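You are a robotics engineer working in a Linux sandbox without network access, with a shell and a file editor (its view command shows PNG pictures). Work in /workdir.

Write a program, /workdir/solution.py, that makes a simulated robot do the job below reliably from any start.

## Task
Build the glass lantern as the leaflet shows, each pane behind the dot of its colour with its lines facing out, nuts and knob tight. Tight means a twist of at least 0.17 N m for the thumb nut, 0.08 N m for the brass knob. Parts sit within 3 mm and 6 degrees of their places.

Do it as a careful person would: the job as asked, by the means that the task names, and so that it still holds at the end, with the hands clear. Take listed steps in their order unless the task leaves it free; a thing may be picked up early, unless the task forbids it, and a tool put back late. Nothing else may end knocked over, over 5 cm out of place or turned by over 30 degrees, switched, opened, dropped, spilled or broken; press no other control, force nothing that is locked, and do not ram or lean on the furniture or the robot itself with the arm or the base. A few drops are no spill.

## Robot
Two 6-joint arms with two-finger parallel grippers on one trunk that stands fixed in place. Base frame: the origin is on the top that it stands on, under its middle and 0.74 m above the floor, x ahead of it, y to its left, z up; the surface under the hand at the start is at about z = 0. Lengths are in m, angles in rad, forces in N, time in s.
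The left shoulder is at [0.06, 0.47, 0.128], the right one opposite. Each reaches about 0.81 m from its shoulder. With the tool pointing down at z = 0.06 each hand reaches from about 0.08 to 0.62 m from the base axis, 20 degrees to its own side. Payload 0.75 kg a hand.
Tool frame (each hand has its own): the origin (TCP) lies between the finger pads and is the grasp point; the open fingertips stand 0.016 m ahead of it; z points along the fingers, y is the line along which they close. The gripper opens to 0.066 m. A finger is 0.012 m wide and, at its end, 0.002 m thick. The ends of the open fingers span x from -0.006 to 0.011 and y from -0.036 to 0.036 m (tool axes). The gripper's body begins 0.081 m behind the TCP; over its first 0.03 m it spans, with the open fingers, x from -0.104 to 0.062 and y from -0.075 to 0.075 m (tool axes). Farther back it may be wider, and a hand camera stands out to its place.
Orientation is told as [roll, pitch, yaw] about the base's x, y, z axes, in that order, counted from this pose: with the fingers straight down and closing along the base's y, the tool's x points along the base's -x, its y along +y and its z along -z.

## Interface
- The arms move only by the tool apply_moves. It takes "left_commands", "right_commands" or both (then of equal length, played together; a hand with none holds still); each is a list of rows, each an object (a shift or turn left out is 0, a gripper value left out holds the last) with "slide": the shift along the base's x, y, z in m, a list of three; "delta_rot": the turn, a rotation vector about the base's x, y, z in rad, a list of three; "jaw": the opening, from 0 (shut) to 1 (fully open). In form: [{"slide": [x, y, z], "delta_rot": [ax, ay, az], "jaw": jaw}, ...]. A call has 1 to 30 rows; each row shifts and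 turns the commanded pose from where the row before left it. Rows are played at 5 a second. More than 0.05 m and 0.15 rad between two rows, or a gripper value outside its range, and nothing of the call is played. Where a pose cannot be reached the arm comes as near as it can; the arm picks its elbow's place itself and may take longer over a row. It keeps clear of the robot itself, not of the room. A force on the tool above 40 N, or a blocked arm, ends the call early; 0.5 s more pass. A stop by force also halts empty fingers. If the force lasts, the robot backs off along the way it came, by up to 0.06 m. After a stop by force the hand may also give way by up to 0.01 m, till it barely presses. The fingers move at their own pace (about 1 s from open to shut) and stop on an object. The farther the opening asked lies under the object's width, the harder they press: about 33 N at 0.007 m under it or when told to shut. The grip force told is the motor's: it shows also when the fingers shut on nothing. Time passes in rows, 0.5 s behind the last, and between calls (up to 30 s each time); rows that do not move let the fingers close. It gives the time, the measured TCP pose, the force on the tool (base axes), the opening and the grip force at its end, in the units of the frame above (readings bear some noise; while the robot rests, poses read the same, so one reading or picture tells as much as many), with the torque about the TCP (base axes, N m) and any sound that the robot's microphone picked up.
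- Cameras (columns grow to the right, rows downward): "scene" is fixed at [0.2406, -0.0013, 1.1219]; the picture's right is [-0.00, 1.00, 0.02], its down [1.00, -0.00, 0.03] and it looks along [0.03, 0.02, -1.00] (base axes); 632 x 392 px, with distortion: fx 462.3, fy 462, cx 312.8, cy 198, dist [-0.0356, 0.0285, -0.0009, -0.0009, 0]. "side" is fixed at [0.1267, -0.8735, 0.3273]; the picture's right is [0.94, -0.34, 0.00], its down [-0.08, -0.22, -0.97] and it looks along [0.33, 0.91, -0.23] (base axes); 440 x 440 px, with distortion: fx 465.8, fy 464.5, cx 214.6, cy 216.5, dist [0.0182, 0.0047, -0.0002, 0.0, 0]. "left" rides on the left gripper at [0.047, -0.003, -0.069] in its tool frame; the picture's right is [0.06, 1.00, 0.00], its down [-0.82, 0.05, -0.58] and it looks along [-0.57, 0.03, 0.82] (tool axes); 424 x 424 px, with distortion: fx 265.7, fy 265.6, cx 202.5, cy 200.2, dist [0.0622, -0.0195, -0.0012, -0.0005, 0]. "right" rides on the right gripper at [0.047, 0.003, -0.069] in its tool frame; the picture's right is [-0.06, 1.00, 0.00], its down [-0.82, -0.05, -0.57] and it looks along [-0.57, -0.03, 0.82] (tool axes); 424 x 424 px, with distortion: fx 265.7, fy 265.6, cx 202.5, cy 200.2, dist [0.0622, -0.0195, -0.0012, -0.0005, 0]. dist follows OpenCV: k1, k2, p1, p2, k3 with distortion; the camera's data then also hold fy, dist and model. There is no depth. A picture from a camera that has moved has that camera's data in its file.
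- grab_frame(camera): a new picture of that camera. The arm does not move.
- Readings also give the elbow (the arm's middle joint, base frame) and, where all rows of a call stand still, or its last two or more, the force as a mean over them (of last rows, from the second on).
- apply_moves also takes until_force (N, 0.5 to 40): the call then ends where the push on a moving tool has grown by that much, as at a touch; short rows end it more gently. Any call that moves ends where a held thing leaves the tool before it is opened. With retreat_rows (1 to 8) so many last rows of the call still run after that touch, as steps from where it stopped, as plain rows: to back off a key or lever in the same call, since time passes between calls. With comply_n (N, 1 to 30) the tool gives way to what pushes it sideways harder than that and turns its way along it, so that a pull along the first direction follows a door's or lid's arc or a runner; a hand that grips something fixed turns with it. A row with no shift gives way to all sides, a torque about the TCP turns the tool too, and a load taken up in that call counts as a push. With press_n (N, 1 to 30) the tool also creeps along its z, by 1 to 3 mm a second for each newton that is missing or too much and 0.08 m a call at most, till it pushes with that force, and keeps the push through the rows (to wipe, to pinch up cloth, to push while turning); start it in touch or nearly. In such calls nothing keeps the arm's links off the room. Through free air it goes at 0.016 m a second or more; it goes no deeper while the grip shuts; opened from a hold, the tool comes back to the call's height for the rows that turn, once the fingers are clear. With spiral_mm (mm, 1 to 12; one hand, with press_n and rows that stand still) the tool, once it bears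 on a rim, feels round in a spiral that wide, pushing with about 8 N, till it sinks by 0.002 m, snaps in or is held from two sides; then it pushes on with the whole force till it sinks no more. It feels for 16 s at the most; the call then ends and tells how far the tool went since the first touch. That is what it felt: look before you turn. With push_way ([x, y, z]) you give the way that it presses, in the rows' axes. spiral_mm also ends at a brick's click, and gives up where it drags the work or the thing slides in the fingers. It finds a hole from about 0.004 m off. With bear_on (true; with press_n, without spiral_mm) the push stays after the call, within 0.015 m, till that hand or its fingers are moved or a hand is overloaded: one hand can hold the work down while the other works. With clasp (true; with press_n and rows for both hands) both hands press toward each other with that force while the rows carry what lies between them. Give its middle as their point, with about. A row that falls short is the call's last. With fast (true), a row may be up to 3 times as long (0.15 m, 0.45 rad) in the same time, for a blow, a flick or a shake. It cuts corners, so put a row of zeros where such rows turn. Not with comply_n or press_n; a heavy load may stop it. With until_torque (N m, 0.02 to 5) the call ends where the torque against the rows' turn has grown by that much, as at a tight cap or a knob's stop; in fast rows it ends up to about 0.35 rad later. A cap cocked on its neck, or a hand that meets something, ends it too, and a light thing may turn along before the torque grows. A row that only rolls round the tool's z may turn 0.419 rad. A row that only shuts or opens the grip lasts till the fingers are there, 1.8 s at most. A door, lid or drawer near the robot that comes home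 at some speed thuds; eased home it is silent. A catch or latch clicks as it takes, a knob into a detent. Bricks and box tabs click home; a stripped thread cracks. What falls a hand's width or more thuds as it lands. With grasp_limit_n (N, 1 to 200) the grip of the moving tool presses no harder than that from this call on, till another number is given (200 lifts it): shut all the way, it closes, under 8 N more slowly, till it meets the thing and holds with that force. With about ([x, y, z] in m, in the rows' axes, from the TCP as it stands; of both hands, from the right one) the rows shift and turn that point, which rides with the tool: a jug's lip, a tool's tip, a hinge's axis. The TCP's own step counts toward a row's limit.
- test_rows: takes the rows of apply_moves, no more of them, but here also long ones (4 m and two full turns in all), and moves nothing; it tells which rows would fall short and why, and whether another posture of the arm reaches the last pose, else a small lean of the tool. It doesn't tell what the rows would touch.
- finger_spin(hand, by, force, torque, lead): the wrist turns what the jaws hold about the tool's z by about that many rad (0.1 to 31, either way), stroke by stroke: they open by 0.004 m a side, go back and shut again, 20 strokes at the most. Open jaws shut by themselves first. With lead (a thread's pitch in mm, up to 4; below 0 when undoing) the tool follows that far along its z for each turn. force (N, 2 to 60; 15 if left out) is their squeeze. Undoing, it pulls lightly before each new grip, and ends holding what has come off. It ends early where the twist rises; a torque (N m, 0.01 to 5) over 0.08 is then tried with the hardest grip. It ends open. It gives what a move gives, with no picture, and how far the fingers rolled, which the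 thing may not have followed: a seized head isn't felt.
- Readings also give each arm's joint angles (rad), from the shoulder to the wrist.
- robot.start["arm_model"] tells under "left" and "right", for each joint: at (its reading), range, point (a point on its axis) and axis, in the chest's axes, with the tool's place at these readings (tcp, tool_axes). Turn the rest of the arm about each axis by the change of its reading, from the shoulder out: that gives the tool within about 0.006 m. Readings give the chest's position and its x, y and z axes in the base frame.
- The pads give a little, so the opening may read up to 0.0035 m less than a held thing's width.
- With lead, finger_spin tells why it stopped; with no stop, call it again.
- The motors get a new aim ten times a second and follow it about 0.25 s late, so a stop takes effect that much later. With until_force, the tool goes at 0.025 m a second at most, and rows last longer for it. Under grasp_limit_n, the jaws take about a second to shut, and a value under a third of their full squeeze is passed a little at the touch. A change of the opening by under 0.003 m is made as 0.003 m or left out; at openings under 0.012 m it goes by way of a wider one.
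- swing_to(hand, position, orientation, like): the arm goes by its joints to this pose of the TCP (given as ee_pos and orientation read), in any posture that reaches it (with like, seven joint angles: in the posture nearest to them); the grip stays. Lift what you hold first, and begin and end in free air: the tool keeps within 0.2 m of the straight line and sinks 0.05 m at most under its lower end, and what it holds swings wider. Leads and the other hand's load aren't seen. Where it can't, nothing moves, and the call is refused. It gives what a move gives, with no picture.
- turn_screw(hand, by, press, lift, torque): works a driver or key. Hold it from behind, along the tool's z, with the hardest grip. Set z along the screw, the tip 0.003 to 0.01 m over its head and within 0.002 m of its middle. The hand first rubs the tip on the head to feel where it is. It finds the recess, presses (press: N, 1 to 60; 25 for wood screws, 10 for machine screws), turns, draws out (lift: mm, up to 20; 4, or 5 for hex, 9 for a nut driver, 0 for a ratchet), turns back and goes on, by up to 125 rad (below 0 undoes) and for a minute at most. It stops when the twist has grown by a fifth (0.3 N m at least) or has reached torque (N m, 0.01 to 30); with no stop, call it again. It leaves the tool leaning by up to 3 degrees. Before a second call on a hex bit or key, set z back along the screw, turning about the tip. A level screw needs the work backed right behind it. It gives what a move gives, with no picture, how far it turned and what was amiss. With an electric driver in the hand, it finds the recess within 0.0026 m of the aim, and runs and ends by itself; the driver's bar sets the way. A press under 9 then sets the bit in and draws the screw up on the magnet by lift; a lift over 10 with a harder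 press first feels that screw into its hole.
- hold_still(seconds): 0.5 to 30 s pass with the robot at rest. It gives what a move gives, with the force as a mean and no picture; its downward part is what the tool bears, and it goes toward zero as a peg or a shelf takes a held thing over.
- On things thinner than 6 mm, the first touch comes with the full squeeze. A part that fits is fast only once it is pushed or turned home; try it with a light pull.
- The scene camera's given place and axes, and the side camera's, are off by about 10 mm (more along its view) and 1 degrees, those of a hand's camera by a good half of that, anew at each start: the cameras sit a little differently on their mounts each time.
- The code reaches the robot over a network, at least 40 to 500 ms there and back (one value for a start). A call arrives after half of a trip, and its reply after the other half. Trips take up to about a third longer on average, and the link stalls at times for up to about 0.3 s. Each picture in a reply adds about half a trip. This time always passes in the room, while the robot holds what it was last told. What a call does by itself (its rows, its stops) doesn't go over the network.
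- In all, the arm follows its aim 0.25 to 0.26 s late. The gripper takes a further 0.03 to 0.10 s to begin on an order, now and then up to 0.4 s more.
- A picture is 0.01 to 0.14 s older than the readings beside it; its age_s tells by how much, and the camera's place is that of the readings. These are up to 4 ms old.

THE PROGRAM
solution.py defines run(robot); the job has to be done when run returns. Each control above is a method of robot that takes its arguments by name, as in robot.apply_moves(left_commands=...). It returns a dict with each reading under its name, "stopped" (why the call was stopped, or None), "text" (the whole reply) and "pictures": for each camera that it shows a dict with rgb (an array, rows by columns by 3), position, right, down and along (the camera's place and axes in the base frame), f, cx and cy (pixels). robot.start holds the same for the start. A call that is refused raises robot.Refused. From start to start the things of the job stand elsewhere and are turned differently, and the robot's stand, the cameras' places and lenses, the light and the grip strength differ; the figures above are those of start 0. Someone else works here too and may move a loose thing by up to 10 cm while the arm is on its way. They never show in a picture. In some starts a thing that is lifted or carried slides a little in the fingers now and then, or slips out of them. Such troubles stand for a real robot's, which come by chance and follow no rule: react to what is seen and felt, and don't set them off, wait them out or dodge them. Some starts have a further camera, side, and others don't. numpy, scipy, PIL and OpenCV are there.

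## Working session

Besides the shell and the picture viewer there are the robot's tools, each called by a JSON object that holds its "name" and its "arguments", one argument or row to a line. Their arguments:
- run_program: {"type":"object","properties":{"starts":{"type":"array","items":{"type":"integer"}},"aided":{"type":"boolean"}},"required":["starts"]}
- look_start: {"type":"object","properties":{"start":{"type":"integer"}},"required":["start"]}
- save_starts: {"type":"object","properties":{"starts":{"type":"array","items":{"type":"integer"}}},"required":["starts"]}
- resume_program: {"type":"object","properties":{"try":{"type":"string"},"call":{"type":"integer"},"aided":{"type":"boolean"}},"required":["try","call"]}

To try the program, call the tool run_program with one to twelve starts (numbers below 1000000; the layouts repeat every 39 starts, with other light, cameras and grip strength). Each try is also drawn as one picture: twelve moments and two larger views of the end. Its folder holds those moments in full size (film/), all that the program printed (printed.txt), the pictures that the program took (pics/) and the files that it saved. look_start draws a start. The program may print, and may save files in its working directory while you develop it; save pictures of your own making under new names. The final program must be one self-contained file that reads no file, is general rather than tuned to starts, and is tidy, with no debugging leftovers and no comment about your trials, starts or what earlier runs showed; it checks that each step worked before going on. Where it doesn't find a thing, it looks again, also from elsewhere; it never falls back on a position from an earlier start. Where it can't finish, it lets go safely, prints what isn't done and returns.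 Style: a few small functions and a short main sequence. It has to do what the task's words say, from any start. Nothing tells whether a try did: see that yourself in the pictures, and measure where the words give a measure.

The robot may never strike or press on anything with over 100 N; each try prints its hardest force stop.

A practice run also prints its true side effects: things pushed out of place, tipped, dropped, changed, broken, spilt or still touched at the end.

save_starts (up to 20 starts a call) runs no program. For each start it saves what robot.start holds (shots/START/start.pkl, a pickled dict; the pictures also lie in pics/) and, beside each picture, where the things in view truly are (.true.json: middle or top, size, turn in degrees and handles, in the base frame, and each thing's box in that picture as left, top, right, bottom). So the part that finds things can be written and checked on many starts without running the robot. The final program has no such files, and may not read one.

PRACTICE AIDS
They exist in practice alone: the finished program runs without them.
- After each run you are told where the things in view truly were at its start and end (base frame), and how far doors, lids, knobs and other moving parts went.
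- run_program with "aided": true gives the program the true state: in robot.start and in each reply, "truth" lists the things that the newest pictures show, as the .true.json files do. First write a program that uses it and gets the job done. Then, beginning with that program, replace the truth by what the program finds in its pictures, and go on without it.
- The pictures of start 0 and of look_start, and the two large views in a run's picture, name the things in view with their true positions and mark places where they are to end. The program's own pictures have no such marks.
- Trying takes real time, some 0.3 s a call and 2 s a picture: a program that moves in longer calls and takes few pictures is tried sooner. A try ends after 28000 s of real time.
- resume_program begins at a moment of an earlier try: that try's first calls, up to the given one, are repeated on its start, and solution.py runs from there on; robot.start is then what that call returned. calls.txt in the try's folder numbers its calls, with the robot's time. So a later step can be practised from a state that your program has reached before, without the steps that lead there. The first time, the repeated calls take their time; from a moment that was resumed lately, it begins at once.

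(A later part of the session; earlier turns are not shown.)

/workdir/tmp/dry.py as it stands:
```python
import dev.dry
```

```bash
cd /workdir && cat dev/hooks.py dev/dev.py dev/dry.py dryall.sh dev/surv.py tmp/p.sh
```

```text
# ================================================================ DEV
import pickle, base64, traceback, time, copy, zlib
np.set_printoptions(precision=4, suppress=True, linewidth=170)
LOG = []; REPLIES = []; CALLS = [0]
MM = np.array([1e3, 1e3, 1e3, 57.3, 57.3, 57.3])


class Proxy:
    def __init__(s, robot):
        s._r = robot; s.start = robot.start; s.Refused = robot.Refused

    def __getattr__(s, name):
        if name.startswith('__'): raise AttributeError(name)
        f = getattr(s._r, name)

        def call(**kw):
            r = f(**kw); CALLS[0] += 1
            q = dict(r); q['pictures'] = {k: dict(p, rgb=cv2.imencode('.png', p['rgb'])[1]) for k, p in (r.get('pictures') or {}).items()}
            REPLIES.append((CALLS[0], name, kw, q))
            if r.get('stopped'): print('  [%d] STOP' % CALLS[0], name, r['stopped'])
            return r
        return call


def note(kind, **kw):
    LOG.append(dict(kind=kind, call=CALLS[0], **kw))


def dump(robot):
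    pickle.dump(dict(log=LOG, replies=REPLIES, start=dict(robot.start)), open('log.pkl', 'wb'))


def truth(robot, word):
    return [(np.array(t['centre']), np.radians(t['yaw']), t['name']) for t in robot.start['truth'] if word in t['name']]


class _P(pickle.Pickler):
    def persistent_id(s, o):
        if isinstance(o, Proxy): return 'robot'
        if isinstance(o, type) and o.__name__ in ('Arm', 'Part', 'View', 'Bench', 'Solid', 'Shape') and globals().get(o.__name__) is o: return 'class ' + o.__name__
        if isinstance(o, np.ndarray) and o.size > 20000: return 'none'
        return None


def checkpoint(name, state):
    import io
    f = io.BytesIO(); _P(f).dump(state); note('checkpoint', name=name, blob=zlib.compress(f.getvalue()))
    print('== checkpoint', name, 'call', CALLS[0])


def restore(robot, blob):
    import io
    u = pickle.Unpickler(io.BytesIO(zlib.decompress(blob)))
    u.persistent_load = lambda k: robot if k == 'robot' else None if k == 'none' else globals()[k[6:]]
    return u.load()


import sys as _sys
SKIP = globals().get('SKIP', ())
_O = {k: globals()[k] for k in 'run snap refit line_up plan spot_base read_table roll tighten find_lantern lane_for install shift_part study_base see_seated leave recover close_in adjust post_watcher lines_on match'.split()}


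def err(G, T):
    return (np.r_[T[:3, 3] - G[:3, 3], six_of(T @ inv(G))[3:]] * MM).round(1)


def force(a):
    return np.round(a.reply[a.side + '_ft_force'], 1)


def snap(arm):
    v = _O['snap'](arm); note('view', tag=_sys._getframe(1).f_code.co_name, side=arm.side, q=arm.q, pose=v.pose, tcp=arm.tcp, opening=arm.opening); v.entry = LOG[-1]
    return v


def caller(n=2):
    f = _sys._getframe(n)
    while f.f_code.co_name in ('see_seated', 'is_seated', 'see_offset', '<lambda>', 'match'): f = f.f_back
    return f.f_code.co_name


def refit(bench, views, part, *a, **k):
    T, share = _O['refit'](bench, views, part, *a, **k); tag = _sys._getframe(1).f_code.co_name[4:] + '/' + caller(3)
    n = [len(outline_in(view, part.shape, T, solids_of(p for p in bench.parts if p is not part))[0]) for view in views]
    note('fit', tag=tag, what=part.kind, T0=part.pose, T=T, share=share, n=n, view=views[0].entry, args=a, parts=[(p.kind, p.pose) for p in bench.parts if p is not part])
    print('  %d fit %s %s %.2f n%s' % (CALLS[0], tag, part.kind, share, n), *err(part.pose, T))
    return T, share


def adjust(views, parts, *a, **k):
    hits, H = _O['adjust'](views, parts, *a, **k); LAST[:] = hits
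    return hits, H
LAST = []


def match(bench, views, body):
    part = body.things[0]; T0, B0, W0 = part.pose, bench.base.pose, views[1].pose; before = [(p.kind, p.pose, p.seated) for p in bench.parts]
    try: return _O['match'](bench, views, body)
    finally:
        S = locate(bench, part.seat); s, t = offset_of(part, S); hits = np.concatenate(LAST[1:]); M = upright(carry(S, part.seat.entry * Z))
        note('match', tag=caller(), what=part.kind, name=part.seat.name, index=bench.parts.index(part), before=before, after=[(p.kind, p.pose, p.seated) for p in bench.parts], W0=W0, body=body[1:], seat=S, entry=part.seat.entry,
             views=[v.entry for v in views], poses=[v.pose for v in views], blinds=[[b.planes for b in v.blinds] for v in views], share=share_of(LAST[0]), lshare=share_of(hits))
        print('  %d M %s %.2f/%d L %.2f/%d' % (CALLS[0], caller(), share_of(LAST[0]), len(LAST[0]), share_of(hits), len(hits)), 'off', *(s * 1e3).round(1), '%.1f' % np.degrees(t), 'tilt', *err(S, part.pose)[3:5],
              '| part', *err(T0, part.pose)[:3], '| base', *err(B0, bench.base.pose)[[0, 1, 2, 5]], '| cam', *err(M, views[1].pose @ inv(W0) @ M)[:3])


def post_watcher(bench, arm, part):
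    t = time.time(); _O['post_watcher'](bench, arm, part); w = bench.watcher; d = carry(locate(bench, part.seat), part.seat.entry * Z) - (w.tcp @ w.mount)[:3, 3]
    print('  %d WATCH %s d %.3f dip %.2f skew %.2f along %.2f lean %.2f' % (CALLS[0], w.side, norm(d), -np.arcsin(d[2] / norm(d)), wrap(bearing(d) - w.radial(part.pose[:3, 3])), heading(bearing(d)) @ arm.tcp[:3, 0], norm(lean_of(w.tcp))), '(%.1fs)' % (time.time() - t))


def lines_on(view, T):
    m = _O['lines_on'](view, T); print('  %d LINES %.3f facing %.0f' % (CALLS[0], m, np.degrees(bearing(T[:3, 1])))); note('lines', view=view.entry, T=T, mark=m)
    return m


def spot_base(view, guess):
    T, share, H = _O['spot_base'](view, guess); print('  %d spot %.2f' % (CALLS[0], share), *err(guess, T), 'at', T[:2, 3].round(3))
    note('fit', tag='spot', what='base', T0=guess, T=T, share=share, n=0, view=view.entry, parts=[])
    return T, share, H


def study_base(bench):
    _O['study_base'](bench); print('%d STUDIED' % CALLS[0], bench.base.pose[:2, 3], '%.0f' % np.degrees(bearing(bench.base.pose[:3, 0])), bench.dots)
    note('cal', cal=[(a.offsets, a.mount, a.bracket) for a in bench.arms], base=bench.base.pose)


def read_table(bench, survey):
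    t = time.time()
    note('survey', views=[v.entry for v in survey.views], seated=[(p.kind, p.pose, p.colour) for p in bench.parts if p.seated]); e = LOG[-1]
    _O['read_table'](bench, survey)
    e['found'] = [(p.kind, p.pose, p.colour) for p in bench.parts if not p.seated]
    print('%d STOCK' % CALLS[0], {k: len(bench.loose(k)) + len(bench.seated(k)) - l.count for k, l in LOOKS.items() if len(bench.loose(k)) + len(bench.seated(k)) != l.count} or 'complete', '%.0fs' % (time.time() - t),
          *['%s(%d,%d,%d)' % (p.kind, *p.pose[:3, 3] * 1e3) for p in bench.parts if not p.seated and p.kind not in ('post', 'pane')])


def line_up(bench, arm, probe):
    h = _O['line_up'](bench, arm, probe); seat = arm.held.seat; S = locate(bench, seat); s, t = offset_of(arm.held, S)
    print('  %d LINED probe' % CALLS[0], probe[:2].round(1), 'off', ((s - Z * seat.entry) * 1e3).round(2), 'turn %.1f' % np.degrees(t), 'tilt', err(S, arm.held.pose)[3:5], force(arm))
    return h


def plan(bench, part, *a):
    t = time.time(); w = _O['plan'](bench, part, *a)
    if w.arm: print('  %d plan %s %s %s cost %.2f lean %.2f q5 %.2f -> %.2f  (%.1fs)' % (CALLS[0], part.kind, part.colour or '', w.arm.side, w.cost, w.hold[2, 0], w.arm.joints(part.pose @ w.hold)[5], w.arm.joints(w.seat @ w.hold)[5], time.time() - t))
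    else: print('  %d plan none' % CALLS[0], part.kind)
    return w


def roll(arm, angle, push, **k):
    q, T = arm.q, arm.tcp; ok = _O['roll'](arm, angle, push, **k)
    if angle: print('  %d roll %.2f did %.2f' % (CALLS[0], angle, arm.q[5] - q[5]), 'moved', ((arm.tcp - T)[:3, 3] * 1e3).round(1), 'torque %.2f' % arm.reply[arm.side + '_wrist_torque'][2], force(arm), arm.opening)
    return ok


def tighten(arm, stroke, thread):
    c, T, q0, ok = CALLS[0], arm.tcp, arm.q[5], None
    try: ok = _O['tighten'](arm, stroke, thread); return ok
    finally: print('  %d TIGHT' % CALLS[0], ok, 'push %.0f did %.2f/%.2f' % (thread.push, arm.q[5] - q0, stroke), 'moved', *((arm.tcp - T)[:3, 3] * 1e3).round(1), 'w %.1f' % (arm.opening * 1e3), 'M', *['%.0f' % (100 * q[arm.side + '_wrist_torque'][2]) for n, _, _, q in REPLIES[c + 1:]])


def find_lantern(bench, survey):
    T = bench.base.pose; t = time.time(); _O['find_lantern'](bench, survey); print('  %d LANTERN' % CALLS[0], *err(T, bench.base.pose), '%.0fs' % (time.time() - t))


def close_in(bench, arm, part, hold, *a):
    try: _O['close_in'](bench, arm, part, hold, *a)
    finally: print('  %d grip %s opening %.4f' % (CALLS[0], part.kind, arm.opening), 'off', *err(np.eye(4), inv(part.pose @ hold) @ arm.tcp)[:3], 'h %.1f' % (offset_of(part, locate(bench, part.seat))[0][2] * 1e3) if part.seated else '')


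def see_seated(bench, arm, part):
    share = _O['see_seated'](bench, arm, part)
    if _sys._getframe(2).f_code.co_name == 'leave':
        s, t = offset_of(part, locate(bench, part.seat)); print('%d RESULT' % CALLS[0], part.seat.name, (s * 1e3).round(1), '%.1f deg, share %.2f' % (np.degrees(t), share))
    return share


def lane_for(bench):
    l = _O['lane_for'](bench); print('%d LANE' % CALLS[0], l[0, :2].round(3), l[10, :2].round(3), l[-1, :2].round(3), 'over %.3f -> %.3f' % (overreach(bench, l[0]), overreach(bench, l[-1])), 'room %.3f' % (bench.room(l, *[p for p in bench.parts if p.pose[2, 3] < .006]).min() - BASE_RADIUS))
    return l


def shift_part(bench, part, *a):
    p = part.pose[:2, 3].copy(); _O['shift_part'](bench, part, *a); print('%d SHIFTED' % CALLS[0], part.kind, p.round(3), part.pose[:2, 3].round(3))


def install(bench, seat):
    if seat.kind in SKIP: return
    print('%d ----' % CALLS[0], seat.name); _O['install'](bench, seat)


def recover(bench, *a):
    print('%d RECOVER' % CALLS[0]); _O['recover'](bench, *a)


def run(robot):
    robot = Proxy(robot)
    try: _O['run'](robot)
    except Exception: traceback.print_exc(file=_sys.stdout, limit=-4)
    dump(robot)
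    print('%d END' % CALLS[0], ' ' * 1500)
"""Kinematic dry run with stubbed vision: checks planning and the code paths."""
from dev.lab import *
import json, io, contextlib, time
KIND={'post':('post',.053,np.pi),'pane':('pane',.05,np.pi),'cup':('cup',.016,0),'votive':('candle',.025,0),'top ring':('ring',.004,0),'nut':('nut',.006,0),'cap':('cap',.0222,0),'knob':('knob',.0147,0)}
def things(n):
    th={}
    for f in glob.glob(f'shots/{n}/pics/000_*.true.json'):
        for t in json.load(open(f))['things']: th[t['name'],tuple(t['centre'])]=t
    return list(th.values())
class Fake:
    Refused=RuntimeError
    def __init__(m,n):
        m.start=pickle.load(open(f'shots/{n}/start.pkl','rb')); m.arms={k:Arm(m,k) for k in ('left','right')}
        m.C={k:a.forward(a.aim) for k,a in m.arms.items()}; m.open=dict(left=.066,right=.066); m.width=.02; m.strokes=0; m.torque=0; m.calls=0; m.rows=0; m.floor=None
    def reply(m,stopped=None):
        r=dict(stopped=stopped,text='')
        for k,a in m.arms.items():
            T=a.forward(a.q); r.update({k+'_ee_pos':T[:3,3],k+'_orientation':Rotation.from_matrix(T[:3,:3]@DOWN).as_euler('xyz'),k+'_gripper_width':m.open[k],k+'_wrist_torque':[0,0,m.torque],k+'_ft_force':[0,0,0],k+'_finger_force':0})
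        return r
    def apply_moves(m,left_commands=None,right_commands=None,until_torque=None,grasp_limit_n=None):
        k='left' if left_commands else 'right'; a=m.arms[k]; rows=left_commands or right_commands; assert len(rows)<=30; m.calls+=1; m.rows+=len(rows)
        for row in rows:
            sl,dr=np.array(row.get('slide',[0,0,0.])),np.array(row.get('delta_rot',[0,0,0.])); assert norm(sl)<=.05 and norm(dr)<=.15
            if 'jaw' in row: assert 0<=row['jaw']<=1; m.open[k]=row['jaw']*.066 or m.width-.002; m.torque=0
            m.C[k]=pose(m.C[k][:3,3]+sl,rot(dr)@m.C[k][:3,:3]); aim=a.joints(m.C[k])
            if norm(a.wrist(m.C[k]))>.6055 or (aim<JOINT_LOW-.1).any() or (aim>JOINT_HIGH+.1).any(): print('UNREACHABLE',k,aim.round(2),norm(a.wrist(m.C[k])))
            sag,band=friction(a.q); e=aim-sag-a.q; q=a.q+e-np.clip(e,-band,band)
            if m.floor: q[:5]=a.q[:5]
            a.q=q
        if m.floor and len(rows)<7: m.torque+=.03
        return m.reply()
def dry(n):
    R=Fake(n); th=things(n); O=s._O
    def snap(arm):
        class V: pose=arm.tcp@arm.mount; blinds=[]
        R.calls+=1; return V
    def find_base(b):
        if b.base not in b.parts:
            t=[t for t in th if 'base' in t['name']][0]; b.base.pose=upright(np.array(t['centre'])*[1,1,0],np.radians(t['yaw'])-np.pi/2); b.parts.append(b.base)
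    def study_base(b):
        b.dots=COLOURS
        for arm,st in itertools.product(b.arms,STUDIES):
            T=study_pose(arm,b.base,*st)
            if arm.reaches(T) and gap(hand(T,OPEN),b.fixtures)>.015: travel(b,arm,T,opening=OPEN)
    def read_table(b,_):
        if len(b.parts)>1: return
        b.walls=[box((.69,.8),(-1,1),(0,.7))]
        for t in th:
            for w,(kind,h,y) in KIND.items():
                if t['name'].endswith(w) or w=='votive' and w in t['name']: b.parts.append(Part(kind,upright(np.array(t['centre'][:2]+[t['foot_top_z'][0]]),np.radians(t['yaw'])+y),t['name'].split()[0] if kind=='pane' else None))
        rng=np.random.default_rng(n); P=sorted(b.loose('post'),key=lambda p:p.pose[:3,3]@b.loose('post')[0].pose[:3,0])[-3:]
        for p in P: b.parts.append(Part('nut',pose(carry(p.pose,np.array([.057,0,0])))))
        mask=np.zeros(CELLS.shape[:2],bool)
        for p in b.loose('pane'): l=carry(inv(p.pose),CELLS); mask|=(abs(l[...,0])<.044)&(abs(l[...,1])<.025)
        for p in b.loose('post'): l=carry(inv(p.pose),CELLS); mask|=(abs(l[...,0]+.02)<.06)&(abs(l[...,1])<.032)
        for p in b.loose('ring'): l=carry(inv(p.pose),CELLS); mask|=norm(l[...,:2],axis=2)<.1
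        b.clutter=CELL*ndimage.distance_transform_edt(~mask)
        for kind in ('cap','knob'):
            while 1:
                p=np.array([rng.uniform(.15,.665),rng.uniform(-.47,-.05),0])
                if b.room(p[None])[0]>(.03 if p[0]>.62 else .07) and norm(p-[.06,-.47,0])<.64: b.parts.append(Part(kind,pose(p))); break
        print('missing',{k:l.count-len(b.loose(k)) for k,l in LOOKS.items() if k!='base' and l.count!=len(b.loose(k))})
    def close_in(b,arm,part,*a): R.width=HANDLING[part.kind].width; return close0(b,arm,part,*a)
    def roll(*a,**k):
        R.floor=True; r=roll0(*a,**k); return r
    def match(b,v,body):
        p=body.things[0]
        if p.seated: p.pose=locate(b,p.seat)
        return 1.
    def let_go(arm): R.floor=False; return let0(arm)
    def install(b,seat):
        if [p for p in b.loose(seat.kind) if p.colour==seat.colour]: return inst0(b,seat)
        if seat.anchor!='cap' and seat.kind in('ring','cap'): p=Part(seat.kind,locate(b,seat)); p.seated=True; p.seat=seat; b.parts.append(p)
    s.snap,s.find_base,s.study_base,s.read_table,s.Survey,s.close_in,s.roll,s.let_go,s.install=snap,find_base,study_base,read_table,lambda v:None,close_in,roll,let_go,install
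    s.refit=lambda b,v,part,*a,**k:(part.pose,1.); s.match=match; s.lines_on=lambda v,T:T[1,1]
    s.CALLS[0]=0; O['run'](R); print('calls',R.calls,'rows',R.rows)
close0,roll0,let0,inst0=s.close_in,s.roll,s.let_go,s.install
if __name__=='__main__' or True:
    for n in map(int,sys.argv[1:]):
        f=io.StringIO(); t=time.time()
        with contextlib.redirect_stdout(f):
            try: dry(n)
            except Exception: import traceback; traceback.print_exc(file=f,limit=-4)
        open(f'tmp/dry{n}.txt','w').write(f.getvalue())
        print(n,'%.0fs'%(time.time()-t),*[l for l in f.getvalue().splitlines() if not l.startswith(('  0','0 ')) or 'SHIFT' in l],sep=' | ')
export OMP_NUM_THREADS=1 OPENBLAS_NUM_THREADS=1; (./py tmp/dry.py $(seq 0 2 38) > tmp/o1.txt 2>&1 &  ./py tmp/dry.py $(seq 1 2 38) > tmp/o2.txt 2>&1; wait); cat tmp/o1.txt tmp/o2.txt | sed 's/0 SHIFTED \([a-z]*\) \[[^]]*\] \[[^]]*\]/\1/g; s/missing {} | //; s/ | / /g; s/ rows.*//' > tmp/o3.txt;  grep -v "Tr\|UNR" tmp/o3.txt | tr '\n' ';'; echo; grep "Tr\|UNR" tmp/o3.txt | cut -c1-400 | head -8
from dev.lab import *
def rebuild(r,e):
    """bench and survey for a logged survey note"""
    cal=[c for c in r.notes('cal') if c['call']<=e['call']][-1]
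    class R: start=r.start
    b=Bench(R)
    for a,(o,m,br) in zip(b.arms,cal['cal']): a.offsets,a.mount,a.bracket=o,m,br
    for k,T,c in e['seated']:
        p=b.base if k=='base' else Part(k,T,c)
        p.pose=T; p.seated=True; b.parts.append(p)
    S=Survey([Vw(r,v) for v in e['views']])
    return b,S
def taken(r,kind):
    F=[f for f in r.notes('fit') if f['what']==kind and f['tag'].startswith('standing/close_in')]
    out=[]
    for f in F[::-1]:
        if all(apart(f['T'],T)>.01 for _,T in out): out.append((f['call'],f['T']))
    return out
p () { awk -v a=$2 -v b=$3 '{n=$1; gsub(/[\[\]]/,"",n); if (n+0>=a && n+0<=b || $1=="Trouble:" && last>=a && last<=b) print; if (n+0>0) last=n+0}' runs/${R:-027}_start$1/printed.txt | sed 's/(the readings.*//; s/; the commanded.*//; s/ \+/ /g; s/ -0\.0\b/ 0/g; s/ 0\.0\b/ 0/g; s/ fit / /; s/ | base.*//' | cut -c1-${W:-130}; }
o () { grep -E "^[0-9]+ (RESULT|RECOVER|END)|Trouble|STOP|LEAVE|Not done" runs/${R:-027}_start$1/printed.txt | sed 's/; the commanded.*//; s/ \+/ /g; s/ deg, share//; s/RESULT //' | cut -c1-110 | tr '\n' ';'; echo; }
```

```bash
cd /workdir && cat dev/lab.py; ls tries* 2>/dev/null | head -80; ls
```

```text
import pickle, glob, numpy as np, cv2, sys
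import solution as s
from solution import *
from tools import *
np.set_printoptions(precision=4, suppress=True, linewidth=170)
MM = np.array([1e3, 1e3, 1e3, 57.3, 57.3, 57.3])
class Run:
    def __init__(r, d):
        G = pickle.load(open(glob.glob(f'runs/{d}*/log.pkl')[0] if not d.endswith('.pkl') else d, 'rb')) if 'start' not in d else pickle.load(open(f'runs/{d}/log.pkl','rb'))
        r.log = G['log']; r.start = G['start']; r.replies = {n: (name, kw, q) for n, name, kw, q in G['replies']}
    def picture(r, call):
        p = dict(list(r.replies[call][2]['pictures'].values())[0]); p['rgb'] = cv2.imdecode(p['rgb'], 1); return p
    def notes(r, kind, **kw): return [e for e in r.log if e['kind'] == kind and all(e.get(k) == v for k, v in kw.items())]
def canvas(v, sc=2, gamma=.7):
    return cv2.resize((255 * (v.image[..., ::-1].clip(0,255) / 255.) ** gamma).astype(np.uint8), None, fx=sc, fy=sc, interpolation=cv2.INTER_CUBIC)
def dots(im, uv, sc=2, col=(0, 255, 0), r=.9):
    for p in uv:
        if np.all(np.abs(p) < 2000): cv2.circle(im, tuple(int(x) for x in ((p + .5) * sc - .5) * 16), int(16*r), col, -1, cv2.LINE_AA, 4)
    return im
def overlay(v, shape, T, sc=2, im=None, col=(0,255,0)):
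    return dots(canvas(v, sc) if im is None else im, outline_in(v, shape, T)[1], sc, col)
def zoom(v, centre, half, size=400, gamma=.7, marks=()):
    c = v.project(np.array(centre)); k = size / (2 * half)
    A = np.array([[k, 0, size / 2 - k * c[0]], [0, k, size / 2 - k * c[1]]])
    im = cv2.warpAffine((255 * (v.image[..., ::-1].clip(0,255) / 255.) ** gamma).astype(np.uint8), A, (size, size), flags=cv2.INTER_CUBIC)
    for uv, col in zip(marks, [(0,255,0),(255,0,255),(255,255,0)]):
        for p in uv @ A[:, :2].T + A[:, 2]:
            if np.all(np.abs(p) < 2000): cv2.circle(im, tuple(int(x) for x in p * 16), 18, col, -1, cv2.LINE_AA, 4)
    return im
def Vw(r,e):
    v=View(r.picture(e['call']));v.pose=e['pose'];v.blinds=fingers(inv(e['pose'])@e['tcp'],e['opening']);return v
def showfits(r,F,size=300,cols=5,out='tmp/m1.png',half=None):
    ims=[];labs=[]
    for f in F:
        v=Vw(r,f['view']);p=Part(f['what'],f['T']);o=solids_of([Part(*x) for x in f['parts']]);uv=outline_in(v,p.shape,p.pose,o)[1]
        al=outline_in(v,p.shape,p.pose)[1] if len(uv)<3 else uv
        lo,hi=(al.min(0),al.max(0)) if len(al) else (np.zeros(2),np.ones(2)*424);c=(lo+hi)/2;P=v.pose[:3,3]+v.rays(c[None])[0]*.1
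        ims.append(zoom(v,P,half or max((hi-lo).max()*.62,25),size,marks=[uv]));labs.append('%d %s %s'%(f['call'],f['tag'],f['what']))
    montage(ims,out,cols,labels=labs)
def survey_views(r):
    cal=r.notes('cal')[0]
    class R: start=r.start
    b=Bench(R)
    for a,(o,m,br) in zip(b.arms,cal['cal']): a.offsets,a.mount,a.bracket=o,m,br
    b.base=Part('base',cal['base']); b.parts.append(b.base)
    V={}
    for e in r.notes('view'):
        v=View(r.picture(e['call'])); a=b.arms[e['side']=='right']; v.told=v.pose; v.arm=a; v.raw=e['pose']
        tcp=a.forward(a.joints(v.told@inv(a.bracket))+a.offsets); v.pose=tcp@a.mount; v.blinds=fingers(tcp,e['opening']); v.call=e['call']
        V.setdefault(e['tag'],[]).append(v)
    return b,V
def pair(r,m):
    V=[]
    for e,P,B in zip(m['views'],m['poses'],m['blinds']):
        v=View(r.picture(e['call'])); v.pose=P; v.blinds=[]
        for pl in B: b=copy.copy(FINGER); b.planes=pl; v.blinds.append(b)
        V.append(v)
    return V
def partsof(m,key='after'):
    P=[]
    for k,T,st in m[key]:
        p=Part(k,T); p.seated=st
        if k=='base': p.shape=Shape(rods_outline,*SHAPES['base'].solids)
        P.append(p)
    return P
def showmatch(r,M,size=450,cols=4,half=(.07,.09),which=(0,1),marks=True,out='tmp/m1.png',dz=0):
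    ims=[];labs=[]
    for m in M:
        P=partsof(m); part=P[m['index']]; c=carry(m['seat'],(m['entry']+dz)*Z)
        for i,v in enumerate(pair(r,m)):
            if i not in which: continue
            U=[outline_in(v,p.shape,p.pose,solids_of(q for q in P if q is not p))[1] for p in [part]+[p for p in P if p.seated and p is not part and p.kind in('base','post','ring','cap')]]
            ims.append(zoom(v,c,min(212,half[i]*265/norm(v.pose[:3,3]-c)),size,marks=[U[0],np.vstack(U[1:])] if marks else [])); labs.append('%d %s %s'%(m['call'],m['tag'],m['name']))
    montage(ims,out,cols,labels=labs)
__pycache__
build.sh
dev
dryall.sh
pics
py
runs
shots
solution.py
src
src_026
src_028
src_029
src_030
src_ctx4
start0
tmp
tools.py
tools_edit.py
```

```bash
cd /workdir && . tmp/p.sh; export R=030; grep -n "candle" runs/030_start99/printed.txt | head -3; awk '/---- candle/,/---- post 1/' runs/030_start99/printed.txt | cut -c1-150; for s in 101 104 108 111 107 110 109; do awk '/---- candle/,/---- post 1/' runs/030_start$s/printed.txt | grep -E " M (lower|leave)" | tail -3 | cut -c1-75; echo; done
```

```text
18:100 STOCK complete 65s ring(440,322,16) cap(490,-422,-1) candle(413,-468,-2) cup(111,-130,-1) nut(157,263,13) nut(154,312,14) nut(157,192,13) knob(362,-386,0)
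46:230 STOCK complete 28s ring(440,322,16) cap(489,-422,-2) candle(412,-467,-2) cup(110,-130,-1) nut(157,262,14) nut(157,193,16) nut(154,312,14) knob(362,-386,0)
65:258 ---- candle
258 ---- candle
  258 plan candle  right cost 0.38 lean 0.00 q5 0.01 -> -0.07  (0.3s)
  261 fit standing/take candle 0.82 n[58] 0.7 -1.5 0.5 -0.0 0.0 0.0
  264 fit standing/close_in candle 0.77 n[58] 0.1 0.4 -0.1 -0.0 0.0 0.0
  267 fit standing/close_in candle 0.90 n[58] 0.4 -0.0 -0.5 -0.0 0.0 0.0
  268 grip candle opening 0.0385 off 1.3 0.9 1.0 
  271 WATCH left d 0.251 dip 0.30 skew -1.00 along 0.93 lean 0.77 (4.9s)
  273 M hover 0.68/98 L 0.89/596 off 0.0 -0.3 127.4 0.0 tilt -1.1 -0.1 | part 0.1 0.2 -0.7 | base 0.3 -0.2 0.0 0.1 | cam -0.6 -0.1 -0.4
  273 fit held/hover candle 0.71 n[44, 54] 0.1 -0.2 0.0 -0.3 -0.3 0.0
  273 M hover 0.71/98 L 0.88/597 off -0.2 -0.6 127.5 0.0 tilt -1.6 -0.6 | part 0.1 -0.1 0.1 | base 0.0 -0.0 0.0 0.0 | cam 0.0 -0.0 0.0
  276 M line_up 0.73/89 L 0.84/475 off -1.0 -0.0 29.6 0.0 tilt -0.7 0.2 | part -0.0 -1.1 0.7 | base -0.1 0.3 -0.0 0.0 | cam -0.3 0.2 -0.2
  279 M line_up 0.76/88 L 0.84/478 off -1.4 -0.0 29.6 0.0 tilt 0.5 -0.3 | part 0.3 0.6 -0.4 | base 0.1 0.2 -0.2 0.0 | cam 0.0 0.2 -0.2
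  282 M line_up 0.75/88 L 0.84/475 off 0.2 0.2 30.0 0.0 tilt -0.4 0.1 | part -0.2 -0.5 0.2 | base 0.1 -0.2 0.2 -0.0 | cam 0.2 -0.1 0.4
  282 LINED probe [0. 0.] off [0.18 0.16 3.45] turn 0.0 tilt [-0.4  0.1] [2.2 3.3 4.2]
  285 M lower 0.81/52 L 0.86/456 off -0.9 0.1 16.3 0.0 tilt -1.3 0.1 | part 0.1 -0.7 0.3 | base -0.0 0.1 -0.1 -0.0 | cam 0.0 0.2 -0.1
  288 M lower 0.74/45 L 0.80/443 off 2.3 0.4 -0.2 0.0 tilt 0.1 -0.1 | part 0.3 -0.1 -0.3 | base -0.1 -0.1 -0.1 -0.0 | cam -0.3 0.0 -0.1
  292 M leave 0.97/76 L 0.86/576 off 2.1 0.1 0.0 0.0 tilt -0.0 0.0 | part 0.5 2.0 0.0 | base -0.0 0.0 -0.0 0.0 | cam 0.2 0.0 -0.0
292 RESULT candle [2.1 0.1 0. ] 0.0 deg, share 0.97
292 ---- post 1
  285 M lower 0.81/44 L 0.77/454 off -0.1 -1.0 17.2 0.0 tilt -0.5 -0.1 | pa
  288 M lower 0.87/37 L 0.79/436 off 0.0 -0.4 -0.3 0.0 tilt 0.1 -0.2 | part
  292 M leave 0.86/63 L 0.84/568 off 0.0 -0.5 0.0 0.0 tilt -0.0 -0.0 | part

  292 M lower 0.70/52 L 0.80/468 off -0.5 -1.0 17.9 0.0 tilt 0.1 -0.2 | par
  295 M lower 0.82/42 L 0.81/452 off 0.6 1.1 0.7 0.0 tilt -0.3 0.2 | part 0
  299 M leave 0.71/69 L 0.78/590 off 0.9 1.6 0.9 0.0 tilt 0.0 0.0 | part 1.

  389 M lower 0.70/57 L 0.86/449 off 0.1 -0.1 17.8 0.0 tilt -1.0 -0.4 | par
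  392 M lower 0.74/48 L 0.82/433 off -1.0 0.8 0.7 0.0 tilt 0.2 0.2 | part -
  396 M leave 0.73/76 L 0.88/547 off -0.4 0.4 0.2 0.0 tilt -0.0 0.0 | part 

  320 M lower 0.85/48 L 0.80/409 off 0.6 -0.8 15.7 0.0 tilt 1.3 -0.2 | part
  323 M lower 0.81/39 L 0.75/389 off -0.0 0.9 -0.3 0.0 tilt 0.2 -0.1 | part
  327 M leave 0.87/76 L 0.82/562 off -0.3 0.9 0.1 0.0 tilt -0.0 -0.0 | part

  286 M lower 0.88/52 L 0.85/500 off 0.7 -0.8 17.9 0.0 tilt 0.3 -0.7 | part
  289 M lower 0.91/43 L 0.80/486 off 0.5 0.6 0.9 0.0 tilt -0.1 0.2 | part -
  293 M leave 0.76/70 L 0.88/610 off 0.9 1.2 -0.1 0.0 tilt -0.0 -0.0 | part

  261 M lower 0.86/51 L 0.86/467 off -2.6 -0.8 17.7 0.0 tilt 0.0 0.2 | part
  264 M lower 0.93/41 L 0.85/442 off -0.9 -0.7 0.1 0.0 tilt -0.2 0.0 | part
  268 M leave 0.91/71 L 0.89/620 off -0.7 -0.2 -0.1 0.0 tilt -0.0 -0.0 | pa

  342 M lower 0.79/49 L 0.78/421 off -0.2 0.1 17.1 0.0 tilt -0.2 0.2 | part
  345 M lower 0.94/37 L 0.75/404 off 0.9 0.9 -0.2 0.0 tilt 0.1 -0.2 | part 
  349 M leave 0.87/68 L 0.79/530 off 0.8 0.7 -0.0 0.0 tilt -0.0 0.0 | part 
```

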